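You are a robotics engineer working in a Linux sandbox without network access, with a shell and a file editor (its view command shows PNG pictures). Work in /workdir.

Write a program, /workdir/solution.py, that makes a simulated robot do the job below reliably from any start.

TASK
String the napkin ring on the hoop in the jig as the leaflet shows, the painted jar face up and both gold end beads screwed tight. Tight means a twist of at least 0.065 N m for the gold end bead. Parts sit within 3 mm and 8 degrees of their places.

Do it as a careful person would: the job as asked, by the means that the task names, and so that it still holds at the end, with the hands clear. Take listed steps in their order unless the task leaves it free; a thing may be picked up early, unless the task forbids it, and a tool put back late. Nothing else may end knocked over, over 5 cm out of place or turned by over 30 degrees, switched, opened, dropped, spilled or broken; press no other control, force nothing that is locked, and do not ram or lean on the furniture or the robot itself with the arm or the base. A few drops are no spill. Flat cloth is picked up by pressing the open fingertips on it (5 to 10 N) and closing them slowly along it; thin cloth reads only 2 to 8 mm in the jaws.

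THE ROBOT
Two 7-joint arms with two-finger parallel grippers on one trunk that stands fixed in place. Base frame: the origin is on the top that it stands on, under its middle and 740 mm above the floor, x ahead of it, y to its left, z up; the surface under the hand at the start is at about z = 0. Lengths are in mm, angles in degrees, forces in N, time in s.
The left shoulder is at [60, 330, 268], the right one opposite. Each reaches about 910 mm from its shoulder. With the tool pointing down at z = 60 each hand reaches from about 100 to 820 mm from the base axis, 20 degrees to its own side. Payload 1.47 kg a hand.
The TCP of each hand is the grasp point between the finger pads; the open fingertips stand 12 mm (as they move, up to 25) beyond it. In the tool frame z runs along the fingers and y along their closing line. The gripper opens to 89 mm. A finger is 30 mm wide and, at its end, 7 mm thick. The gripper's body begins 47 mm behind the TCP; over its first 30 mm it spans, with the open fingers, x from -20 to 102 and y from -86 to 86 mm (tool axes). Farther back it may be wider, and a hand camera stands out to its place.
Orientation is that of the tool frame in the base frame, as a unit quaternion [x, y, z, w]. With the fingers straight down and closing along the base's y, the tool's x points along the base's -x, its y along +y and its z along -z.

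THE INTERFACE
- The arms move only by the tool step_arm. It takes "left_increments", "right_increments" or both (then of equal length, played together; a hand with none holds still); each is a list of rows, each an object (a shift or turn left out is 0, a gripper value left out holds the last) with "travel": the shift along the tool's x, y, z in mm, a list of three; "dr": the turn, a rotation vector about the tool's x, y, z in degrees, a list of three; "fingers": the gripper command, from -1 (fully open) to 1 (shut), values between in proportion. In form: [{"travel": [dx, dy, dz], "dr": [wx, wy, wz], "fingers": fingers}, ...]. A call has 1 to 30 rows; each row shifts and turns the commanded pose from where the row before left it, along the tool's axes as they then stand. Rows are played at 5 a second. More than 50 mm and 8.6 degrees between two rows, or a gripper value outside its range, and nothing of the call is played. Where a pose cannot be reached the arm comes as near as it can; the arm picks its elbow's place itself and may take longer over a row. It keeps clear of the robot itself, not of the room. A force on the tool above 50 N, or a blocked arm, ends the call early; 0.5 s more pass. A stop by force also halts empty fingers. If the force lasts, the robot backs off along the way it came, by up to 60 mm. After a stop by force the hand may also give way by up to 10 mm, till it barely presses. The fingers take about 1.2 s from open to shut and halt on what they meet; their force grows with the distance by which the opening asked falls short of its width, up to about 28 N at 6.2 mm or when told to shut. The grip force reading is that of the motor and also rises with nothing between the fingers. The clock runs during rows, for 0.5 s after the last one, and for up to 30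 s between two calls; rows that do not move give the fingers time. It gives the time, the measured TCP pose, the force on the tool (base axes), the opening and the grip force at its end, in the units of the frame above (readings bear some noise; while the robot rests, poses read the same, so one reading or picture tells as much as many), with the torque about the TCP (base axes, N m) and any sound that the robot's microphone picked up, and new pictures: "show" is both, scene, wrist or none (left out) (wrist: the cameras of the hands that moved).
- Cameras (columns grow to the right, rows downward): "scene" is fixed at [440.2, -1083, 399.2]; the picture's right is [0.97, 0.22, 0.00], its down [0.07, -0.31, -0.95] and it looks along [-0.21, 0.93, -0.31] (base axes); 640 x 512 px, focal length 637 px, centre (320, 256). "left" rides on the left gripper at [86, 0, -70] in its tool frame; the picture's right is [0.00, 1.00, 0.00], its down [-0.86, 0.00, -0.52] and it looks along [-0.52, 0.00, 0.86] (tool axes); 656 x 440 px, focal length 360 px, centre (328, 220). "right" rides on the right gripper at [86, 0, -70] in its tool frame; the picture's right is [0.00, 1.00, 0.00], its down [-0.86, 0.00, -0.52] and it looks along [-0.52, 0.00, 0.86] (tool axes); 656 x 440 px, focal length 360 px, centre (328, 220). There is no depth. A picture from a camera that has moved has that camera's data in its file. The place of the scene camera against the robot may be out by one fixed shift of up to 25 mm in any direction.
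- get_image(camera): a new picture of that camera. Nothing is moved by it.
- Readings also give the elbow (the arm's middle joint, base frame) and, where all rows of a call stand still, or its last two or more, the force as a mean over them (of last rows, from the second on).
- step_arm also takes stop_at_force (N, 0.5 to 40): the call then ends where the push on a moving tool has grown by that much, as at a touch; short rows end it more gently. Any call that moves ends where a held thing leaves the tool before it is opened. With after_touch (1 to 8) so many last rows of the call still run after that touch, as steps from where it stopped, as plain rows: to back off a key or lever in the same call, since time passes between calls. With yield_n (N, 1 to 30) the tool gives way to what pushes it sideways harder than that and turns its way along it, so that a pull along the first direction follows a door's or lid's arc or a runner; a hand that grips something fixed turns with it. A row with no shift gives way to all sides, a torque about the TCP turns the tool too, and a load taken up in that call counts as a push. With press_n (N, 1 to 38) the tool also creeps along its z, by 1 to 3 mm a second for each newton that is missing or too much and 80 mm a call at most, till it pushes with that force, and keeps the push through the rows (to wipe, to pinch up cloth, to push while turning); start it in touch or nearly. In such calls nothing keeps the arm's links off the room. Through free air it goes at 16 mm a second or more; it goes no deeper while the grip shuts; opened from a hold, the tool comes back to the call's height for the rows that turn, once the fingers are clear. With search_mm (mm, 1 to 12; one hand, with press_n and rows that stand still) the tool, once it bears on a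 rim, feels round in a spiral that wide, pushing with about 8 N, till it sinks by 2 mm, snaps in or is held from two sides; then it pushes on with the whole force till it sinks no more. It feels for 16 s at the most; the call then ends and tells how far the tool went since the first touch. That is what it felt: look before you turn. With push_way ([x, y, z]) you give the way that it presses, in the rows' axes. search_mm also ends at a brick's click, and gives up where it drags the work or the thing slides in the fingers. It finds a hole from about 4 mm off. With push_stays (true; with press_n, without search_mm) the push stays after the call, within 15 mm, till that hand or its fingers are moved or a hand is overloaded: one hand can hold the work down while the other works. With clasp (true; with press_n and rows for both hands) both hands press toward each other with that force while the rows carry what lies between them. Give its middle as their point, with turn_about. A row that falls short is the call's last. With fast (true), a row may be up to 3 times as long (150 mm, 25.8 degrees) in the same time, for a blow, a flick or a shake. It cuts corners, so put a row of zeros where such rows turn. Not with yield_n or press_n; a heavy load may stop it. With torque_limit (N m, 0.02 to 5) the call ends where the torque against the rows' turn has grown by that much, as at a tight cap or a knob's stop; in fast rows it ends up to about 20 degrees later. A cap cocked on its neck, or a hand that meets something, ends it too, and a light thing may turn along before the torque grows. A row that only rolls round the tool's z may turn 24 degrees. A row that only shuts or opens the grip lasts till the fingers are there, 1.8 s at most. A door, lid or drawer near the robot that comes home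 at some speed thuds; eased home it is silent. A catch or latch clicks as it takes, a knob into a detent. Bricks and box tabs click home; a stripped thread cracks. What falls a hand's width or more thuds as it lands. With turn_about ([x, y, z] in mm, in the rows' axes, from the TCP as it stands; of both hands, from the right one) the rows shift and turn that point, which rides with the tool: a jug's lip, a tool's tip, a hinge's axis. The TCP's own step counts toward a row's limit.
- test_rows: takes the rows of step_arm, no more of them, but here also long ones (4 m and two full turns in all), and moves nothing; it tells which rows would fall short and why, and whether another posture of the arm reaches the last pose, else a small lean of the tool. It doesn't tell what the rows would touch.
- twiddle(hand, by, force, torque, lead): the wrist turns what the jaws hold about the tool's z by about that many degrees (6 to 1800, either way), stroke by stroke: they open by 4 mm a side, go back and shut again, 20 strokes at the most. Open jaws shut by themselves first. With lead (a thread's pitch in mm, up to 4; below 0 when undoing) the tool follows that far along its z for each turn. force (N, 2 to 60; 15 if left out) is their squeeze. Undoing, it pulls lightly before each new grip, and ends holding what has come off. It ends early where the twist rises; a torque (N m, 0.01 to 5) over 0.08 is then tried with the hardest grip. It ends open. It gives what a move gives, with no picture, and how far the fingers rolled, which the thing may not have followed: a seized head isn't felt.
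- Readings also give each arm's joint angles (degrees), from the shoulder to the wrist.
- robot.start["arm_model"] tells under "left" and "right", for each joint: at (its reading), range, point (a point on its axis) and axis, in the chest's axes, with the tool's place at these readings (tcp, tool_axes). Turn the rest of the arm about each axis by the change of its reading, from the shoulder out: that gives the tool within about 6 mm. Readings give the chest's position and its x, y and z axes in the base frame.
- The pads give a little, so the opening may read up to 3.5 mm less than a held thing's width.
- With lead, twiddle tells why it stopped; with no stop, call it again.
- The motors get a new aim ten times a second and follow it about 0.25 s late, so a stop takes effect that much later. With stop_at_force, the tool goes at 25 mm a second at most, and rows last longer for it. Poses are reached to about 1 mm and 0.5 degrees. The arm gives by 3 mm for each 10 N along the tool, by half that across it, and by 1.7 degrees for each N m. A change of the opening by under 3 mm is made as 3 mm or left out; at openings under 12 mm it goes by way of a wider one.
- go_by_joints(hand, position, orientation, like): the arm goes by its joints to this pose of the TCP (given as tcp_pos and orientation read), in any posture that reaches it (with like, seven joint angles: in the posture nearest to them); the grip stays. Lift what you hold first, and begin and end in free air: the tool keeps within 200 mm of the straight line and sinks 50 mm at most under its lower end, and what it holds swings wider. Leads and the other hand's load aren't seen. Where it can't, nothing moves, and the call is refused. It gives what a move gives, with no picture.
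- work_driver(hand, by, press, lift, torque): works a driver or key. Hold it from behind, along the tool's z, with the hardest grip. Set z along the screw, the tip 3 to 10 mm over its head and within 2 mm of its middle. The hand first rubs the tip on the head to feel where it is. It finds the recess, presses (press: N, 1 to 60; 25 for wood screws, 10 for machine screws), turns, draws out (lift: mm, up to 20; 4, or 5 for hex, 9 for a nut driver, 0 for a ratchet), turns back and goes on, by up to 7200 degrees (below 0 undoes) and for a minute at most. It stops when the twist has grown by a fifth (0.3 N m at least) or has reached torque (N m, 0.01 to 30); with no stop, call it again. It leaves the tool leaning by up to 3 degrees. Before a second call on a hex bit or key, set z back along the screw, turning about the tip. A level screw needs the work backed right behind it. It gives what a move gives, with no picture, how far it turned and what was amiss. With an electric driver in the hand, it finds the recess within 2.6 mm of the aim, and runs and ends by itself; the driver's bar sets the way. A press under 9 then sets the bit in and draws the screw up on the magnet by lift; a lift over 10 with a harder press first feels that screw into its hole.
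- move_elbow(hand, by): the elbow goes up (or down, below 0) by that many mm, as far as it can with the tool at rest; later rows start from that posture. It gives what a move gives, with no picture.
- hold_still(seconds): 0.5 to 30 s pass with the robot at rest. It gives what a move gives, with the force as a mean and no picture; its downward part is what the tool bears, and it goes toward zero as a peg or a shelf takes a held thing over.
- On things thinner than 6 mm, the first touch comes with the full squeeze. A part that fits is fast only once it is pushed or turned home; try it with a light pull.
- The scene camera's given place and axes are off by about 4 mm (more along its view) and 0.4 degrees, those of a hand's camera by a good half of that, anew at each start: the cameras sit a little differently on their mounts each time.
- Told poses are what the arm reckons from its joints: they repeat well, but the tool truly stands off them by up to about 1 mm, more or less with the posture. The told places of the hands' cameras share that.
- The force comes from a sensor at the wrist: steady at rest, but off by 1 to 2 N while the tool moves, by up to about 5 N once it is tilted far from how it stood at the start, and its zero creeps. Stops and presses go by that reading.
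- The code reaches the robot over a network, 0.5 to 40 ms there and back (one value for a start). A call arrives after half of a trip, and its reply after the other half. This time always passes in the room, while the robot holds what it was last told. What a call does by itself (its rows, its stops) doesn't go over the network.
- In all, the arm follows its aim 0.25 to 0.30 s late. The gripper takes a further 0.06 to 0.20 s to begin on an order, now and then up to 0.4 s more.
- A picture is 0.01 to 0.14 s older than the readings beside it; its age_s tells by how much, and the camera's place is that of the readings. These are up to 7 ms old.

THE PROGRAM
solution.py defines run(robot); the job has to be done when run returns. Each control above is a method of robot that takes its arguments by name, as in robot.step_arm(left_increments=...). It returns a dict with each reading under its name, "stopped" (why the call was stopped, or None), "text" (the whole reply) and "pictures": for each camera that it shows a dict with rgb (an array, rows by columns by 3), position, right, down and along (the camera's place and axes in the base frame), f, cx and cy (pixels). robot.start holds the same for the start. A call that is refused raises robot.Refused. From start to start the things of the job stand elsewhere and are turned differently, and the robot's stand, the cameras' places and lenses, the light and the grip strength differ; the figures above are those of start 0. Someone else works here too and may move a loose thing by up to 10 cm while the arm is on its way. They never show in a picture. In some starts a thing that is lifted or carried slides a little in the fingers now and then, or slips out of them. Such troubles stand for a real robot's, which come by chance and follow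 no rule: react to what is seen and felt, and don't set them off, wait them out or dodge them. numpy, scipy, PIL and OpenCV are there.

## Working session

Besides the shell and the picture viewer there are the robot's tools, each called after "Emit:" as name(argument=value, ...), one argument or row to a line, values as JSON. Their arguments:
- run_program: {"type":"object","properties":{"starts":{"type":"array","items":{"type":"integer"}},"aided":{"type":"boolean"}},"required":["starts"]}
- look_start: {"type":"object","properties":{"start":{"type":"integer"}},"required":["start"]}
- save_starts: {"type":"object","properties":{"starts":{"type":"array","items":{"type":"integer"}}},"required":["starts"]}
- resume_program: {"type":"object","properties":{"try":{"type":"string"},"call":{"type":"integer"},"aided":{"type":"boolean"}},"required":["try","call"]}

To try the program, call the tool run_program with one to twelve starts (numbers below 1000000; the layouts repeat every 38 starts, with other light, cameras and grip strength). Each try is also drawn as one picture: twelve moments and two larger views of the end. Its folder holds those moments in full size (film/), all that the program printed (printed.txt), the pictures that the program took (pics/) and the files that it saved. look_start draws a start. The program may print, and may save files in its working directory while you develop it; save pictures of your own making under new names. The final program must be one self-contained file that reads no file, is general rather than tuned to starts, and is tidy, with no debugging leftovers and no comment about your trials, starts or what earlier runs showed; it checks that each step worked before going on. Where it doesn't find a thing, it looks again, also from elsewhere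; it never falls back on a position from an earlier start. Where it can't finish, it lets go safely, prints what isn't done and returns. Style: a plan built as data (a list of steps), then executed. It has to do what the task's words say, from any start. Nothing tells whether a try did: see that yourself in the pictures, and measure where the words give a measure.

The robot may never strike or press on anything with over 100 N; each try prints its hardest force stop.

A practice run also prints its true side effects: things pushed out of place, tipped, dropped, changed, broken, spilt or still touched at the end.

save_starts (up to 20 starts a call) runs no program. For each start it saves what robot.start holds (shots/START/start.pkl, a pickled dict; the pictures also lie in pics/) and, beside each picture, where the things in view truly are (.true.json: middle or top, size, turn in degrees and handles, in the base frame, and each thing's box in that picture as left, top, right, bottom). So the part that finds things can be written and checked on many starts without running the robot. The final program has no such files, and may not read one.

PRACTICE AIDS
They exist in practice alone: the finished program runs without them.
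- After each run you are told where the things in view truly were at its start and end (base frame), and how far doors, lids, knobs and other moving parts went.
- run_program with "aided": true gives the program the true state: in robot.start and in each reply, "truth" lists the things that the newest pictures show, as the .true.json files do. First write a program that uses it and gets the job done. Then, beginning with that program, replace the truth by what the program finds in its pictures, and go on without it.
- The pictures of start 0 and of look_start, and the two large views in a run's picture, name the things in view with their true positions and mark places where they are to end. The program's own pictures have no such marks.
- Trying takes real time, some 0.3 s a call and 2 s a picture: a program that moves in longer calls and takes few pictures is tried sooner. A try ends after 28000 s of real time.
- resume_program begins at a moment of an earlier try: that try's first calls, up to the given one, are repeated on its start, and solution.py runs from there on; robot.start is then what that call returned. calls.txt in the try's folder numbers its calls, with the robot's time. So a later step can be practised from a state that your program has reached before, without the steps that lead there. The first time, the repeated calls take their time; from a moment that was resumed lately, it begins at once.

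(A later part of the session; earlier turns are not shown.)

Emit:
run_program(
  starts=[380,382,385,387,388,390,393,394,401,402,404,408],
)

```text
start 380: the program ran to its end; ended at 1171 s after 787 calls; force stops 0; side effects: none; picture: runs/039_start380/film.png
truly, at the start (base frame, mm): white bead middle [50.0, -98.0, 8.0], turned 110.0 degrees; blue bead middle [209.0, -228.0, 8.0], turned -172.0 degrees; blue bead middle [186.0, 23.0, 8.0], turned 86.0 degrees; white bead middle [434.0, -195.0, 8.0], turned 56.0 degrees; jar medallion middle [436.0, -409.0, 22.0], turned -65.0 degrees; gold end bead middle [383.0, -301.0, 6.0], turned -138.0 degrees; gold end bead middle [496.0, -490.0, 7.0], turned -141.0 degrees; napkin ring leaflet middle [578.0, -86.0, 133.0], turned -53.0 degrees; medallion board middle [412.0, -420.0, 10.0], turned -65.0 degrees; brass hoop middle [308.0, -209.0, 46.0], turned -45.0 degrees; pink bead middle [192.0, -49.0, 22.0], turned -45.0 degrees; pink bead middle [190.0, -121.0, 22.0], turned -45.0 degrees; bead board middle [173.0, -67.0, 12.0], turned -45.0 degrees
truly, at the end (base frame, mm): white bead middle [283.0, -183.0, 63.0], turned -112.0 degrees; blue bead middle [283.0, -183.0, 46.0], turned 56.0 degrees; blue bead middle [333.0, -235.0, 46.0], turned 21.0 degrees; white bead middle [333.0, -234.0, 63.0], turned -161.0 degrees; jar medallion middle [318.0, -196.0, 32.0], turned 9.0 degrees; gold end bead middle [383.0, -301.0, 6.0], turned -138.0 degrees; gold end bead middle [280.0, 132.0, 6.0], turned 112.0 degrees
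lay the medallion over both posts: no medallion part is to be seen
lay the medallion over both posts: no medallion part is to be seen
lay the medallion over both posts: no medallion part is to be seen
lay the medallion over both posts: no medallion part is to be seen
lay the medallion over both posts: no medallion part is to be seen
lay the medallion over both posts: no medallion part is to be seen
lay the medallion over both posts: no medallion part is to be seen
lay the medallion over both posts: no medallion part is to be seen
lay the medallion over both posts: no medallion part is to be seen
lay the medallion over both posts: no medallion part is to be seen
lay the medallion over both posts: no medallion part is to be seen
Not done: lay the medallion over both posts; set a gold end bead on the first post; screw the first gold end bead tight; set a gold end bead on the second post; screw the second gold end bead tight; look the ring over and draw the hands clear.

start 382: the program ran to its end; ended at 812 s after 472 calls; force stops 0; side effects: none; picture: runs/039_start382/film.png
truly, at the start (base frame, mm): white bead middle [270.0, -167.0, 22.0], turned 1.0 degrees; blue bead middle [320.0, -166.0, 22.0], turned 1.0 degrees; blue bead middle [206.0, 12.0, 8.0], turned -143.0 degrees; white bead middle [625.0, 52.0, 8.0], turned 2.0 degrees; jar medallion middle [551.0, -150.0, 22.0], turned 13.0 degrees; gold end bead middle [525.0, 13.0, 6.0], turned -110.0 degrees; gold end bead middle [530.0, -244.0, 14.0], turned 129.0 degrees; brass hoop middle [465.0, -80.0, 46.0], turned 0.0 degrees; napkin ring leaflet middle [560.0, 211.0, 133.0], turned 10.0 degrees; pink bead middle [319.0, -114.0, 22.0], turned 1.0 degrees; pink bead middle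 [370.0, -165.0, 22.0], turned 1.0 degrees; bead board middle [320.0, -140.0, 12.0], turned 1.0 degrees; medallion board middle [558.0, -176.0, 10.0], turned 13.0 degrees
truly, at the end (base frame, mm): white bead middle [501.0, -80.0, 63.0], turned 99.0 degrees; blue bead middle [501.0, -79.0, 46.0], turned 104.0 degrees; blue bead middle [430.0, -79.0, 46.0], turned 1.0 degrees; white bead middle [431.0, -79.0, 63.0], turned 169.0 degrees; jar medallion middle [466.0, -80.0, 73.0], turned 0.0 degrees; gold end bead middle [500.0, -80.0, 81.0], turned 6.0 degrees; gold end bead middle [430.0, -80.0, 81.0], turned 144.0 degrees
The napkin ring is strung and both end beads are tight.

start 385: the program ran to its end; ended at 856 s after 518 calls; force stops 0; side effects: none; picture: runs/039_start385/film.png
truly, at the start (base frame, mm): white bead middle [139.0, 73.0, 22.0], turned -97.0 degrees; blue bead middle [133.0, 24.0, 22.0], turned -97.0 degrees; blue bead middle [318.0, 183.0, 8.0], turned 23.0 degrees; white bead middle [402.0, -169.0, 8.0], turned 23.0 degrees; jar medallion middle [367.0, -308.0, 22.0], turned -78.0 degrees; gold end bead middle [241.0, -205.0, 6.0], turned 81.0 degrees; napkin ring leaflet middle [554.0, -28.0, 133.0], turned -88.0 degrees; medallion board middle [341.0, -314.0, 10.0], turned -78.0 degrees; brass hoop middle [270.0, -115.0, 46.0], turned -90.0 degrees; pink bead middle [185.0, 18.0, 22.0], turned -97.0 degrees; bead board middle [159.0, 21.0, 12.0], turned -97.0 degrees
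truly, at the end (base frame, mm): white bead middle [271.0, -80.0, 63.0], turned 44.0 degrees; blue bead middle [270.0, -80.0, 46.0], turned -136.0 degrees; blue bead middle [271.0, -150.0, 46.0], turned 23.0 degrees; white bead middle [270.0, -150.0, 63.0], turned -22.0 degrees; jar medallion middle [271.0, -116.0, 73.0], turned -90.0 degrees; gold end bead middle [270.0, -150.0, 81.0], turned -130.0 degrees; gold end bead middle [270.0, -80.0, 81.0], turned 107.0 degrees
The napkin ring is strung and both end beads are tight.

start 387: the program ran to its end; ended at 982 s after 587 calls; force stops 0; side effects: none; picture: runs/039_start387/film.png
truly, at the start (base frame, mm): white bead middle [215.0, 26.0, 8.0], turned 122.0 degrees; blue bead middle [135.0, 146.0, 22.0], turned -93.0 degrees; blue bead middle [308.0, 221.0, 8.0], turned 28.0 degrees; white bead middle [266.0, -42.0, 8.0], turned -121.0 degrees; jar medallion middle [288.0, -274.0, 22.0], turned -86.0 degrees; gold end bead middle [219.0, -165.0, 6.0], turned 10.0 degrees; gold end bead middle [100.0, -225.0, 6.0], turned -175.0 degrees; napkin ring leaflet middle [515.0, -69.0, 133.0], turned -91.0 degrees; medallion board middle [261.0, -276.0, 10.0], turned -86.0 degrees; brass hoop middle [220.0, -65.0, 46.0], turned -90.0 degrees; pink bead middle [186.0, 143.0, 22.0], turned -93.0 degrees
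truly, at the end (base frame, mm): white bead middle [221.0, -99.0, 63.0], turned 51.0 degrees; blue bead middle [221.0, -30.0, 46.0], turned -93.0 degrees; blue bead middle [220.0, -100.0, 46.0], turned 46.0 degrees; white bead middle [220.0, -29.0, 63.0], turned -171.0 degrees; jar medallion middle [221.0, -65.0, 73.0], turned -90.0 degrees; gold end bead middle [220.0, -30.0, 81.0], turned 38.0 degrees; gold end bead middle [220.0, -100.0, 81.0], turned -41.0 degrees
The napkin ring is strung and both end beads are tight.

start 388: the program ran to its end; ended at 949 s after 556 calls; force stops 0; side effects: none; picture: runs/039_start388/film.png
truly, at the start (base frame, mm): white bead middle [687.0, 148.0, 16.0], turned 159.0 degrees; blue bead middle [536.0, 104.0, 8.0], turned -111.0 degrees; blue bead middle [727.0, 122.0, 16.0], turned -91.0 degrees; white bead middle [345.0, -3.0, 8.0], turned -1.0 degrees; jar medallion middle [218.0, 51.0, 22.0], turned -173.0 degrees; gold end bead middle [462.0, 42.0, 6.0], turned -55.0 degrees; gold end bead middle [213.0, 204.0, 6.0], turned 73.0 degrees; napkin ring leaflet middle [505.0, -180.0, 133.0], turned 164.0 degrees; brass hoop middle [435.0, 80.0, 46.0], turned 180.0 degrees; pink bead middle [607.0, 116.0, 22.0], turned -159.0 degrees; pink bead middle [673.0, 86.0, 22.0], turned -159.0 degrees; bead board middle [663.0, 110.0, 12.0], turned -159.0 degrees; medallion board middle [214.0, 78.0, 10.0], turned -173.0 degrees
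truly, at the end (base frame, mm): white bead middle [471.0, 80.0, 63.0], turned 146.0 degrees; blue bead middle [470.0, 80.0, 46.0], turned -124.0 degrees; white bead middle [401.0, 80.0, 63.0], turned 14.0 degrees; jar medallion middle [436.0, 79.0, 73.0], turned -180.0 degrees; gold end bead middle [400.0, 80.0, 81.0], turned -62.0 degrees; gold end bead middle [470.0, 80.0, 81.0], turned -178.0 degrees
The napkin ring is strung and both end beads are tight.

start 390: the program ran to its end; ended at 1178 s after 695 calls; force stops 0; side effects: none; picture: runs/039_start390/film.png
truly, at the start (base frame, mm): white bead middle [273.0, 187.0, 16.0], turned -112.0 degrees; blue bead middle [231.0, 173.0, 22.0], turned -122.0 degrees; blue bead middle [313.0, 227.0, 8.0], turned -4.0 degrees; white bead middle [355.0, -55.0, 8.0], turned 50.0 degrees; jar medallion middle [236.0, -222.0, 22.0], turned -89.0 degrees; gold end bead middle [141.0, -138.0, 6.0], turned -82.0 degrees; gold end bead middle [196.0, -357.0, 6.0], turned -46.0 degrees; napkin ring leaflet middle [497.0, 16.0, 133.0], turned -86.0 degrees; pink bead middle [275.0, 145.0, 22.0], turned -122.0 degrees; pink bead middle [205.0, 130.0, 22.0], turned -122.0 degrees; bead board middle [253.0, 159.0, 12.0], turned -122.0 degrees; brass hoop middle [220.0, -65.0, 46.0], turned -90.0 degrees; medallion board middle [209.0, -222.0, 10.0], turned -89.0 degrees
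truly, at the end (base frame, mm): white bead middle [221.0, -29.0, 63.0], turned 23.0 degrees; blue bead middle [221.0, -29.0, 46.0], turned -137.0 degrees; blue bead middle [219.0, -100.0, 46.0], turned 11.0 degrees; white bead middle [221.0, -99.0, 63.0], turned -65.0 degrees; jar medallion middle [221.0, -65.0, 73.0], turned -90.0 degrees; gold end bead middle [220.0, -100.0, 81.0], turned 30.0 degrees; gold end bead middle [220.0, -30.0, 81.0], turned 168.0 degrees
set a gold end bead on the second post: the gold part is no longer where it was
The napkin ring is strung and both end beads are tight.

start 393: the program ran to its end; ended at 1065 s after 651 calls; force stops 0; side effects: none; picture: runs/039_start393/film.png
truly, at the start (base frame, mm): white bead middle [150.0, 130.0, 8.0], turned 55.0 degrees; blue bead middle [178.0, 32.0, 16.0], turned -146.0 degrees; blue bead middle [362.0, 193.0, 8.0], turned -112.0 degrees; white bead middle [320.0, -107.0, 8.0], turned -109.0 degrees; jar medallion middle [339.0, -273.0, 22.0], turned -92.0 degrees; gold end bead middle [188.0, -230.0, 6.0], turned 149.0 degrees; gold end bead middle [405.0, -309.0, 6.0], turned 110.0 degrees; medallion board middle [312.0, -271.0, 10.0], turned -92.0 degrees; napkin ring leaflet middle [550.0, -115.0, 133.0], turned -83.0 degrees; pink bead middle [202.0, -29.0, 22.0], turned -79.0 degrees; brass hoop middle [270.0, -115.0, 46.0], turned -90.0 degrees; bead board middle [177.0, -34.0, 12.0], turned -79.0 degrees; pink bead middle [161.0, -88.0, 22.0], turned -79.0 degrees
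truly, at the end (base frame, mm): white bead middle [270.0, -149.0, 63.0], turned 56.0 degrees; blue bead middle [270.0, -80.0, 46.0], turned -142.0 degrees; blue bead middle [271.0, -149.0, 46.0], turned -112.0 degrees; white bead middle [271.0, -80.0, 63.0], turned -145.0 degrees; jar medallion middle [271.0, -114.0, 73.0], turned -90.0 degrees; gold end bead middle [270.0, -150.0, 81.0], turned 173.0 degrees; gold end bead middle [270.0, -80.0, 81.0], turned 178.0 degrees
thread a white bead on the second post: no white part is to be seen
The napkin ring is strung and both end beads are tight.

start 394: the program ran to its end; ended at 1036 s after 625 calls; force stops 0; side effects: none; picture: runs/039_start394/film.png
truly, at the start (base frame, mm): white bead middle [292.0, -181.0, 22.0], turned -24.0 degrees; blue bead middle [329.0, -215.0, 16.0], turned 68.0 degrees; blue bead middle [196.0, 14.0, 8.0], turned 165.0 degrees; white bead middle [375.0, -27.0, 8.0], turned 38.0 degrees; jar medallion middle [595.0, -59.0, 22.0], turned 7.0 degrees; gold end bead middle [491.0, -22.0, 6.0], turned 66.0 degrees; gold end bead middle [655.0, -175.0, 7.0], turned 129.0 degrees; napkin ring leaflet middle [582.0, 162.0, 133.0], turned -7.0 degrees; brass hoop middle [465.0, -80.0, 46.0], turned 0.0 degrees; pink bead middle [384.0, -222.0, 22.0], turned -24.0 degrees; pink bead middle [359.0, -154.0, 22.0], turned -24.0 degrees; bead board middle [349.0, -178.0, 12.0], turned -24.0 degrees; medallion board middle [599.0, -85.0, 10.0], turned 7.0 degrees
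truly, at the end (base frame, mm): white bead middle [500.0, -81.0, 63.0], turned -54.0 degrees; blue bead middle [430.0, -79.0, 46.0], turned 168.0 degrees; blue bead middle [500.0, -79.0, 46.0], turned -76.0 degrees; white bead middle [430.0, -80.0, 63.0], turned 138.0 degrees; jar medallion middle [466.0, -80.0, 73.0], turned 0.0 degrees; gold end bead middle [430.0, -80.0, 81.0], turned 13.0 degrees; gold end bead middle [500.0, -80.0, 81.0], turned -53.0 degrees
set the gold end beads out clear of the hoop: no gold part is to be seen
The napkin ring is strung and both end beads are tight.

start 401: the program ran to its end; ended at 1429 s after 876 calls; force stops 0; side effects: none; picture: runs/039_start401/film.png
truly, at the start (base frame, mm): white bead middle [312.0, -94.0, 8.0], turned 104.0 degrees; blue bead middle [218.0, -272.0, 8.0], turned -130.0 degrees; white bead middle [433.0, -21.0, 8.0], turned 139.0 degrees; jar medallion middle [593.0, -82.0, 22.0], turned 14.0 degrees; gold end bead middle [471.0, -182.0, 6.0], turned 13.0 degrees; gold end bead middle [681.0, -135.0, 6.0], turned -106.0 degrees; napkin ring leaflet middle [346.0, 162.0, 133.0], turned 4.0 degrees; brass hoop middle [415.0, -80.0, 46.0], turned 0.0 degrees; medallion board middle [599.0, -108.0, 10.0], turned 14.0 degrees; pink bead middle [274.0, -255.0, 22.0], turned -25.0 degrees; pink bead middle [250.0, -187.0, 22.0], turned -25.0 degrees; bead board middle [239.0, -210.0, 12.0], turned -25.0 degrees
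truly, at the end (base frame, mm): blue bead middle [451.0, -79.0, 46.0], turned -152.0 degrees; blue bead middle [381.0, -81.0, 46.0], turned 68.0 degrees; white bead middle [451.0, -79.0, 63.0], turned 108.0 degrees; jar medallion middle [416.0, -81.0, 73.0], turned 0.0 degrees; gold end bead middle [380.0, -80.0, 81.0], turned 25.0 degrees; gold end bead middle [450.0, -80.0, 81.0], turned -106.0 degrees
lay the medallion over both posts: the medallion part is no longer where it was
lay the medallion over both posts: the medallion part is no longer where it was
lay the medallion over both posts: the medallion part is no longer where it was
lay the medallion over both posts: no hand can get at the medallion part
The napkin ring is strung and both end beads are tight.

start 402: the program ran to its end; ended at 945 s after 551 calls; force stops 0; side effects: none; picture: runs/039_start402/film.png
truly, at the start (base frame, mm): blue bead middle [391.0, 159.0, 8.0], turned -19.0 degrees; white bead middle [384.0, -78.0, 8.0], turned -161.0 degrees; jar medallion middle [235.0, -272.0, 22.0], turned -104.0 degrees; gold end bead middle [300.0, -382.0, 6.0], turned 60.0 degrees; napkin ring leaflet middle [572.0, -132.0, 133.0], turned -99.0 degrees; medallion board middle [209.0, -265.0, 10.0], turned -104.0 degrees; bead board middle [212.0, 123.0, 12.0], turned -89.0 degrees
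truly, at the end (base frame, mm): white bead middle [270.0, -80.0, 63.0], turned -62.0 degrees; blue bead middle [270.0, -150.0, 46.0], turned 23.0 degrees; blue bead middle [270.0, -80.0, 46.0], turned -61.0 degrees; white bead middle [270.0, -150.0, 63.0], turned -159.0 degrees; jar medallion middle [271.0, -115.0, 73.0], turned -90.0 degrees; gold end bead middle [270.0, -150.0, 81.0], turned 128.0 degrees; gold end bead middle [270.0, -80.0, 81.0], turned 3.0 degrees
thread a white bead on the second post: the white part has slipped in the fingers
The napkin ring is strung and both end beads are tight.

start 404: the program ran to its end; ended at 1024 s after 605 calls; force stops 0; side effects: none; picture: runs/039_start404/film.png
truly, at the start (base frame, mm): white bead middle [140.0, -32.0, 16.0], turned -87.0 degrees; blue bead middle [74.0, -87.0, 8.0], turned 142.0 degrees; blue bead middle [153.0, 105.0, 8.0], turned -120.0 degrees; jar medallion middle [307.0, -322.0, 22.0], turned -29.0 degrees; gold end bead middle [237.0, -302.0, 6.0], turned -176.0 degrees; gold end bead middle [439.0, -397.0, 6.0], turned 57.0 degrees; napkin ring leaflet middle [438.0, -6.0, 133.0], turned -49.0 degrees; brass hoop middle [272.0, -173.0, 46.0], turned -45.0 degrees; pink bead middle [178.0, -19.0, 22.0], turned -44.0 degrees; pink bead middle [179.0, -91.0, 22.0], turned -44.0 degrees; medallion board middle [294.0, -346.0, 10.0], turned -29.0 degrees; bead board middle [161.0, -38.0, 12.0], turned -44.0 degrees
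truly, at the end (base frame, mm): white bead middle [247.0, -149.0, 63.0], turned 152.0 degrees; blue bead middle [247.0, -148.0, 46.0], turned -87.0 degrees; blue bead middle [297.0, -197.0, 46.0], turned 172.0 degrees; white bead middle [297.0, -197.0, 63.0], turned 46.0 degrees; jar medallion middle [272.0, -172.0, 73.0], turned -45.0 degrees; gold end bead middle [297.0, -198.0, 81.0], turned -56.0 degrees; gold end bead middle [247.0, -149.0, 81.0], turned 103.0 degrees
The napkin ring is strung and both end beads are tight.

start 408: the program ran to its end; ended at 1098 s after 656 calls; force stops 0; side effects: none; picture: runs/039_start408/film.png
truly, at the start (base frame, mm): white bead middle [320.0, -165.0, 8.0], turned -157.0 degrees; blue bead middle [258.0, -121.0, 8.0], turned -50.0 degrees; blue bead middle [173.0, -44.0, 8.0], turned 116.0 degrees; white bead middle [422.0, -14.0, 8.0], turned -63.0 degrees; jar medallion middle [616.0, -8.0, 22.0], turned -27.0 degrees; gold end bead middle [542.0, -161.0, 6.0], turned 23.0 degrees; gold end bead middle [710.0, -178.0, 6.0], turned -154.0 degrees; napkin ring leaflet middle [539.0, 168.0, 133.0], turned 1.0 degrees; brass hoop middle [465.0, -80.0, 46.0], turned 0.0 degrees; medallion board middle [604.0, -32.0, 10.0], turned -27.0 degrees; pink bead middle [332.0, -80.0, 22.0], turned 2.0 degrees; pink bead middle [281.0, -30.0, 22.0], turned 2.0 degrees; bead board middle [281.0, -56.0, 12.0], turned 2.0 degrees
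truly, at the end (base frame, mm): white bead middle [501.0, -79.0, 63.0], turned -66.0 degrees; blue bead middle [500.0, -79.0, 46.0], turned -140.0 degrees; blue bead middle [430.0, -80.0, 46.0], turned -145.0 degrees; white bead middle [430.0, -79.0, 63.0], turned -22.0 degrees; jar medallion middle [466.0, -80.0, 73.0], turned 0.0 degrees; gold end bead middle [500.0, -80.0, 81.0], turned 127.0 degrees; gold end bead middle [430.0, -80.0, 81.0], turned -60.0 degrees
thread a white bead on the second post: no white part is to be seen
The napkin ring is strung and both end beads are tight.
```

```bash
cd /workdir && ls && cmp solution.py /tmp/final_a.py && echo same && wc -l solution.py src/* && ls runs | tail -15 && ls runs/039_start380 runs/039_start380/pics | head -120 && cat runs/039_start380/printed.txt
```

```text
crop.py
dry.py
dv.py
grip.py
kin0.py
ld.py
ld2.py
lg.py
lib0.py
mast.py
mk.sh
mont.py
pics
runs
shots
sm.sh
solution.py
src
start0
t_a.py
t_b.py
t_ball.py
t_c.py
t_cal.py
t_cal2.py
t_col.py
t_cov.py
t_d.py
t_dim.py
t_e.py
t_f.py
t_find.py
t_g.py
t_h.py
t_hole.py
t_i.py
t_j.py
t_k.py
t_l.py
t_leaf.py
t_m.py
t_med.py
t_moves.py
t_n.py
t_o.py
t_old.py
t_old2.py
t_ortho.py
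t_p.py
t_plan.py
t_q.py
t_r.py
t_s.py
t_same.py
t_stat.py
t_u.py
t_v.py
t_w.py
t_x.py
t_y.py
t_z.py
tab.py
v
same
  1760 solution.py
    15 src/a_head.py
   245 src/b_geom.py
   160 src/c1_view.py
   173 src/c2_find.py
   133 src/c3_close.py
     3 src/c_stub.py
   310 src/d_arm.py
   237 src/e_bench.py
   241 src/f_hands.py
   246 src/g_job.py
    64 src/k_test.py
    15 src/x1.py
    20 src/x10.py
    19 src/x2.py
    11 src/x3.py
    24 src/x4.py
     9 src/x5.py
    17 src/x6.py
    10 src/x7.py
    17 src/x8.py
    22 src/x9.py
    60 src/x_lib.py
     1 src/x_pk.py
   107 src/z_dev.py
    21 src/z_survey.py
  3940 total
038_start42
038_start6
038_start9
039_start380
039_start382
039_start385
039_start387
039_start388
039_start390
039_start393
039_start394
039_start401
039_start402
039_start404
039_start408
runs/039_start380:
calls.txt
film
film.png
pics
printed.txt
solution.py

runs/039_start380/pics:
000_left.json
000_left.png
000_right.json
000_right.png
000_scene.json
000_scene.png
018_left.json
018_left.png
022_left.json
022_left.png
025_left.json
025_left.png
028_left.json
028_left.png
031_left.json
031_left.png
033_left.json
033_left.png
046_right.json
046_right.png
050_right.json
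050_right.png
053_right.json
053_right.png
057_right.json
057_right.png
059_right.json
059_right.png
061_right.json
061_right.png
066_right.json
066_right.png
071_right.json
071_right.png
076_right.json
076_right.png
080_right.json
080_right.png
083_right.json
083_right.png
089_right.json
089_right.png
094_right.json
094_right.png
098_right.json
098_right.png
102_right.json
102_right.png
106_right.json
106_right.png
112_right.json
112_right.png
117_right.json
117_right.png
123_right.json
123_right.png
146_right.json
146_right.png
150_right.json
150_right.png
154_right.json
154_right.png
158_right.json
158_right.png
161_right.json
161_right.png
165_right.json
165_right.png
169_right.json
169_right.png
185_left.json
185_left.png
191_left.json
191_left.png
195_left.json
195_left.png
212_right.json
212_right.png
220_right.json
220_right.png
222_right.json
222_right.png
224_right.json
224_right.png
234_right.json
234_right.png
236_right.json
236_right.png
240_right.json
240_right.png
246_right.json
246_right.png
259_left.json
259_left.png
270_left.json
270_left.png
272_left.json
272_left.png
274_left.json
274_left.png
284_left.json
284_left.png
286_left.json
286_left.png
290_left.json
290_left.png
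294_left.json
294_left.png
298_left.json
298_left.png
307_left.json
lay the medallion over both posts: no medallion part is to be seen
lay the medallion over both posts: no medallion part is to be seen
lay the medallion over both posts: no medallion part is to be seen
lay the medallion over both posts: no medallion part is to be seen
lay the medallion over both posts: no medallion part is to be seen
lay the medallion over both posts: no medallion part is to be seen
lay the medallion over both posts: no medallion part is to be seen
lay the medallion over both posts: no medallion part is to be seen
lay the medallion over both posts: no medallion part is to be seen
lay the medallion over both posts: no medallion part is to be seen
lay the medallion over both posts: no medallion part is to be seen
Not done: lay the medallion over both posts; set a gold end bead on the first post; screw the first gold end bead tight; set a gold end bead on the second post; screw the second gold end bead tight; look the ring over and draw the hands clear.
```

View /workdir/runs/039_start380/film.png

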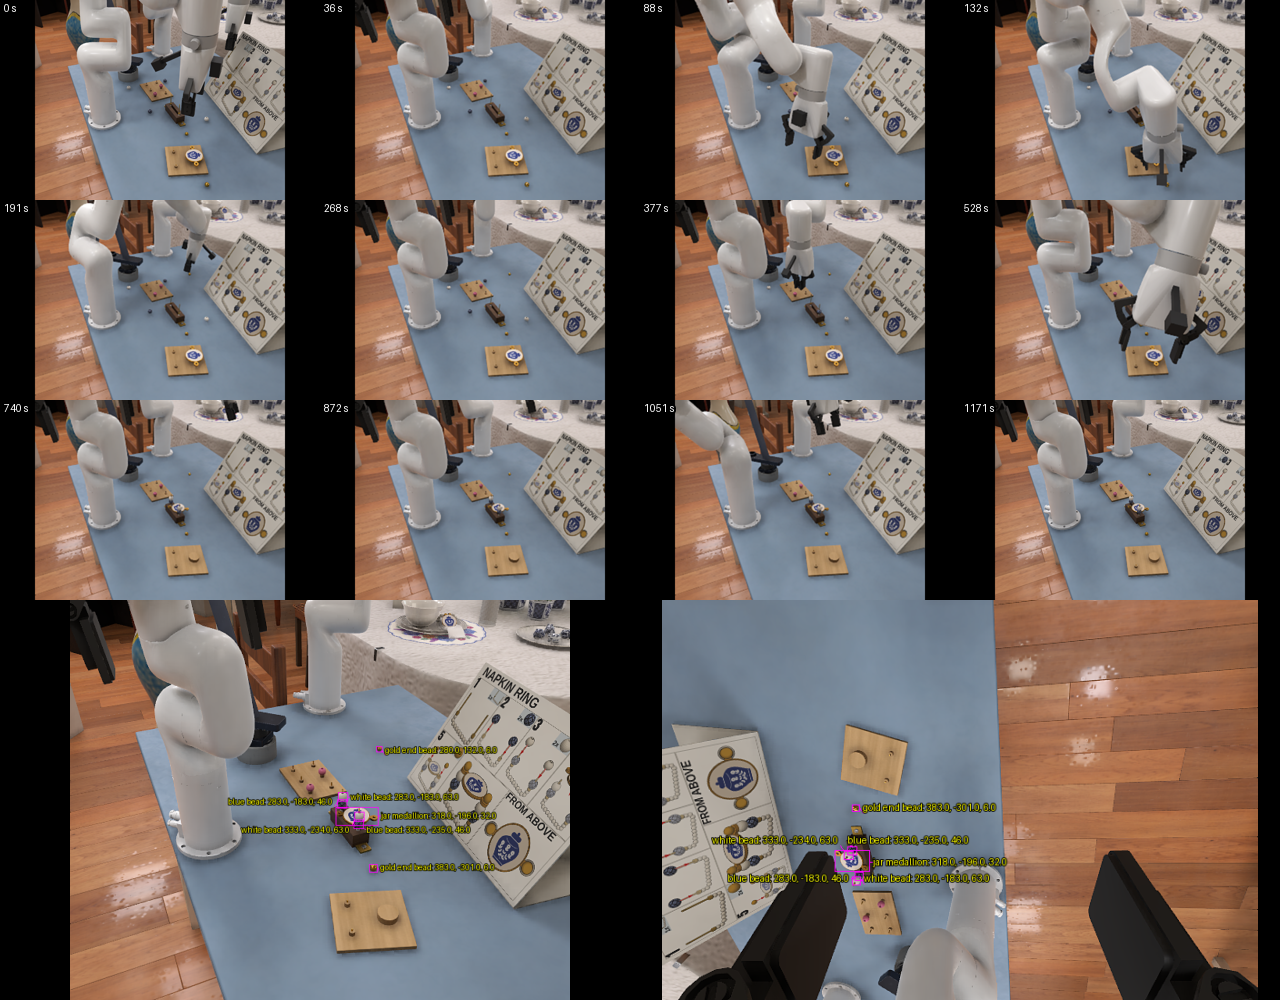

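```bash
cd /workdir && cat runs/039_start380/calls.txt | cut -c1-220 | awk 'NR>=325 && NR<=440'; ls runs/039_start380/pics | grep png | tail -90 | tr '\n' ' '
```

```text
325 520.8 s go_by_joints
326 522.1 s go_by_joints
327 523.3 s go_by_joints
328 525.5 s go_by_joints
329 527.6 s go_by_joints
330 529.7 s go_by_joints
331 531.0 s go_by_joints
332 531.0 s get_image
333 533.9 s go_by_joints
334 535.8 s go_by_joints
335 537.8 s go_by_joints
336 539.7 s go_by_joints
337 540.9 s go_by_joints
338 542.2 s go_by_joints
339 542.3 s get_image
340 544.5 s step_arm
341 546.3 s go_by_joints
342 548.3 s go_by_joints
343 550.1 s go_by_joints
344 551.9 s go_by_joints
345 553.7 s go_by_joints
346 553.7 s get_image
347 556.1 s step_arm
348 559.1 s step_arm
349 561.1 s step_arm
350 563.3 s step_arm
351 564.4 s go_by_joints
352 565.6 s go_by_joints
353 566.4 s step_arm
354 566.4 s get_image
355 567.8 s step_arm
356 567.8 s get_image
357 570.1 s step_arm
358 570.1 s get_image
359 572.1 s step_arm
360 572.1 s get_image
361 573.1 s step_arm
362 573.2 s get_image
363 574.8 s step_arm
364 576.4 s step_arm
365 577.5 s hold_still
366 583.8 s step_arm
367 585.2 s step_arm
368 587.7 s step_arm
369 589.1 s step_arm
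370 590.9 s go_by_joints
371 591.0 s get_image
372 591.8 s go_by_joints
373 591.8 s get_image
374 593.6 s go_by_joints
375 595.2 s go_by_joints
376 595.2 s get_image
377 596.5 s go_by_joints
378 597.6 s go_by_joints
379 597.6 s get_image
380 599.6 s go_by_joints
381 600.8 s go_by_joints
382 600.8 s get_image
383 603.2 s go_by_joints
384 603.2 s get_image
385 604.5 s go_by_joints
386 604.5 s get_image
387 605.8 s go_by_joints
388 605.8 s get_image
389 608.3 s go_by_joints
390 609.6 s go_by_joints
391 610.9 s go_by_joints
392 612.1 s go_by_joints
393 613.4 s go_by_joints
394 614.7 s go_by_joints
395 616.5 s go_by_joints
396 618.5 s step_arm
397 619.9 s go_by_joints
398 621.3 s go_by_joints
399 622.8 s go_by_joints
400 622.8 s get_image
401 624.3 s go_by_joints
402 624.4 s get_image
403 626.4 s go_by_joints
404 627.5 s go_by_joints
405 627.5 s get_image
406 629.5 s go_by_joints
407 630.6 s go_by_joints
408 630.6 s get_image
409 632.0 s go_by_joints
410 632.1 s get_image
411 633.3 s go_by_joints
412 633.3 s get_image
413 645.2 s go_by_joints
414 646.5 s go_by_joints
415 647.8 s go_by_joints
416 647.8 s get_image
417 649.1 s go_by_joints
418 650.3 s go_by_joints
419 650.3 s get_image
420 651.7 s go_by_joints
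421 652.9 s go_by_joints
422 652.9 s get_image
423 654.1 s go_by_joints
424 655.2 s go_by_joints
425 655.3 s get_image
426 656.6 s go_by_joints
427 656.6 s get_image
428 657.8 s go_by_joints
429 657.9 s get_image
430 659.6 s go_by_joints
431 661.6 s go_by_joints
432 662.9 s go_by_joints
433 664.1 s go_by_joints
434 666.2 s go_by_joints
435 668.6 s go_by_joints
436 670.0 s go_by_joints
437 671.7 s go_by_joints
438 673.2 s go_by_joints
439 674.5 s go_by_joints
440 674.5 s get_image
527_left.png 529_left.png 532_left.png 536_left.png 538_left.png 540_left.png 544_left.png 547_left.png 550_left.png 553_left.png 555_left.png 557_left.png 570_right.png 573_right.png 576_right.png 579_right.png 581_right.png 583_right.png 589_right.png 591_right.png 594_right.png 597_right.png 599_right.png 601_right.png 612_left.png 615_left.png 618_left.png 621_left.png 623_left.png 625_left.png 630_left.png 632_left.png 635_left.png 638_left.png 640_left.png 642_left.png 654_right.png 657_right.png 660_right.png 662_right.png 664_right.png 666_right.png 672_right.png 674_right.png 677_right.png 680_right.png 682_right.png 685_right.png 697_left.png 700_left.png 703_left.png 706_left.png 708_left.png 710_left.png 716_left.png 718_left.png 721_left.png 724_left.png 726_left.png 728_left.png 739_right.png 742_right.png 745_right.png 748_right.png 750_right.png 752_right.png 757_right.png 760_right.png 763_right.png 766_right.png 768_right.png 770_right.png 782_left.png 785_left.png 788_left.png 791_left.png 793_left.png 795_left.png 800_left.png 803_left.png 806_left.png 809_left.png 811_left.png 813_left.png 824_right.png 826_right.png 829_right.png 832_right.png 834_right.png 836_right.png 
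```

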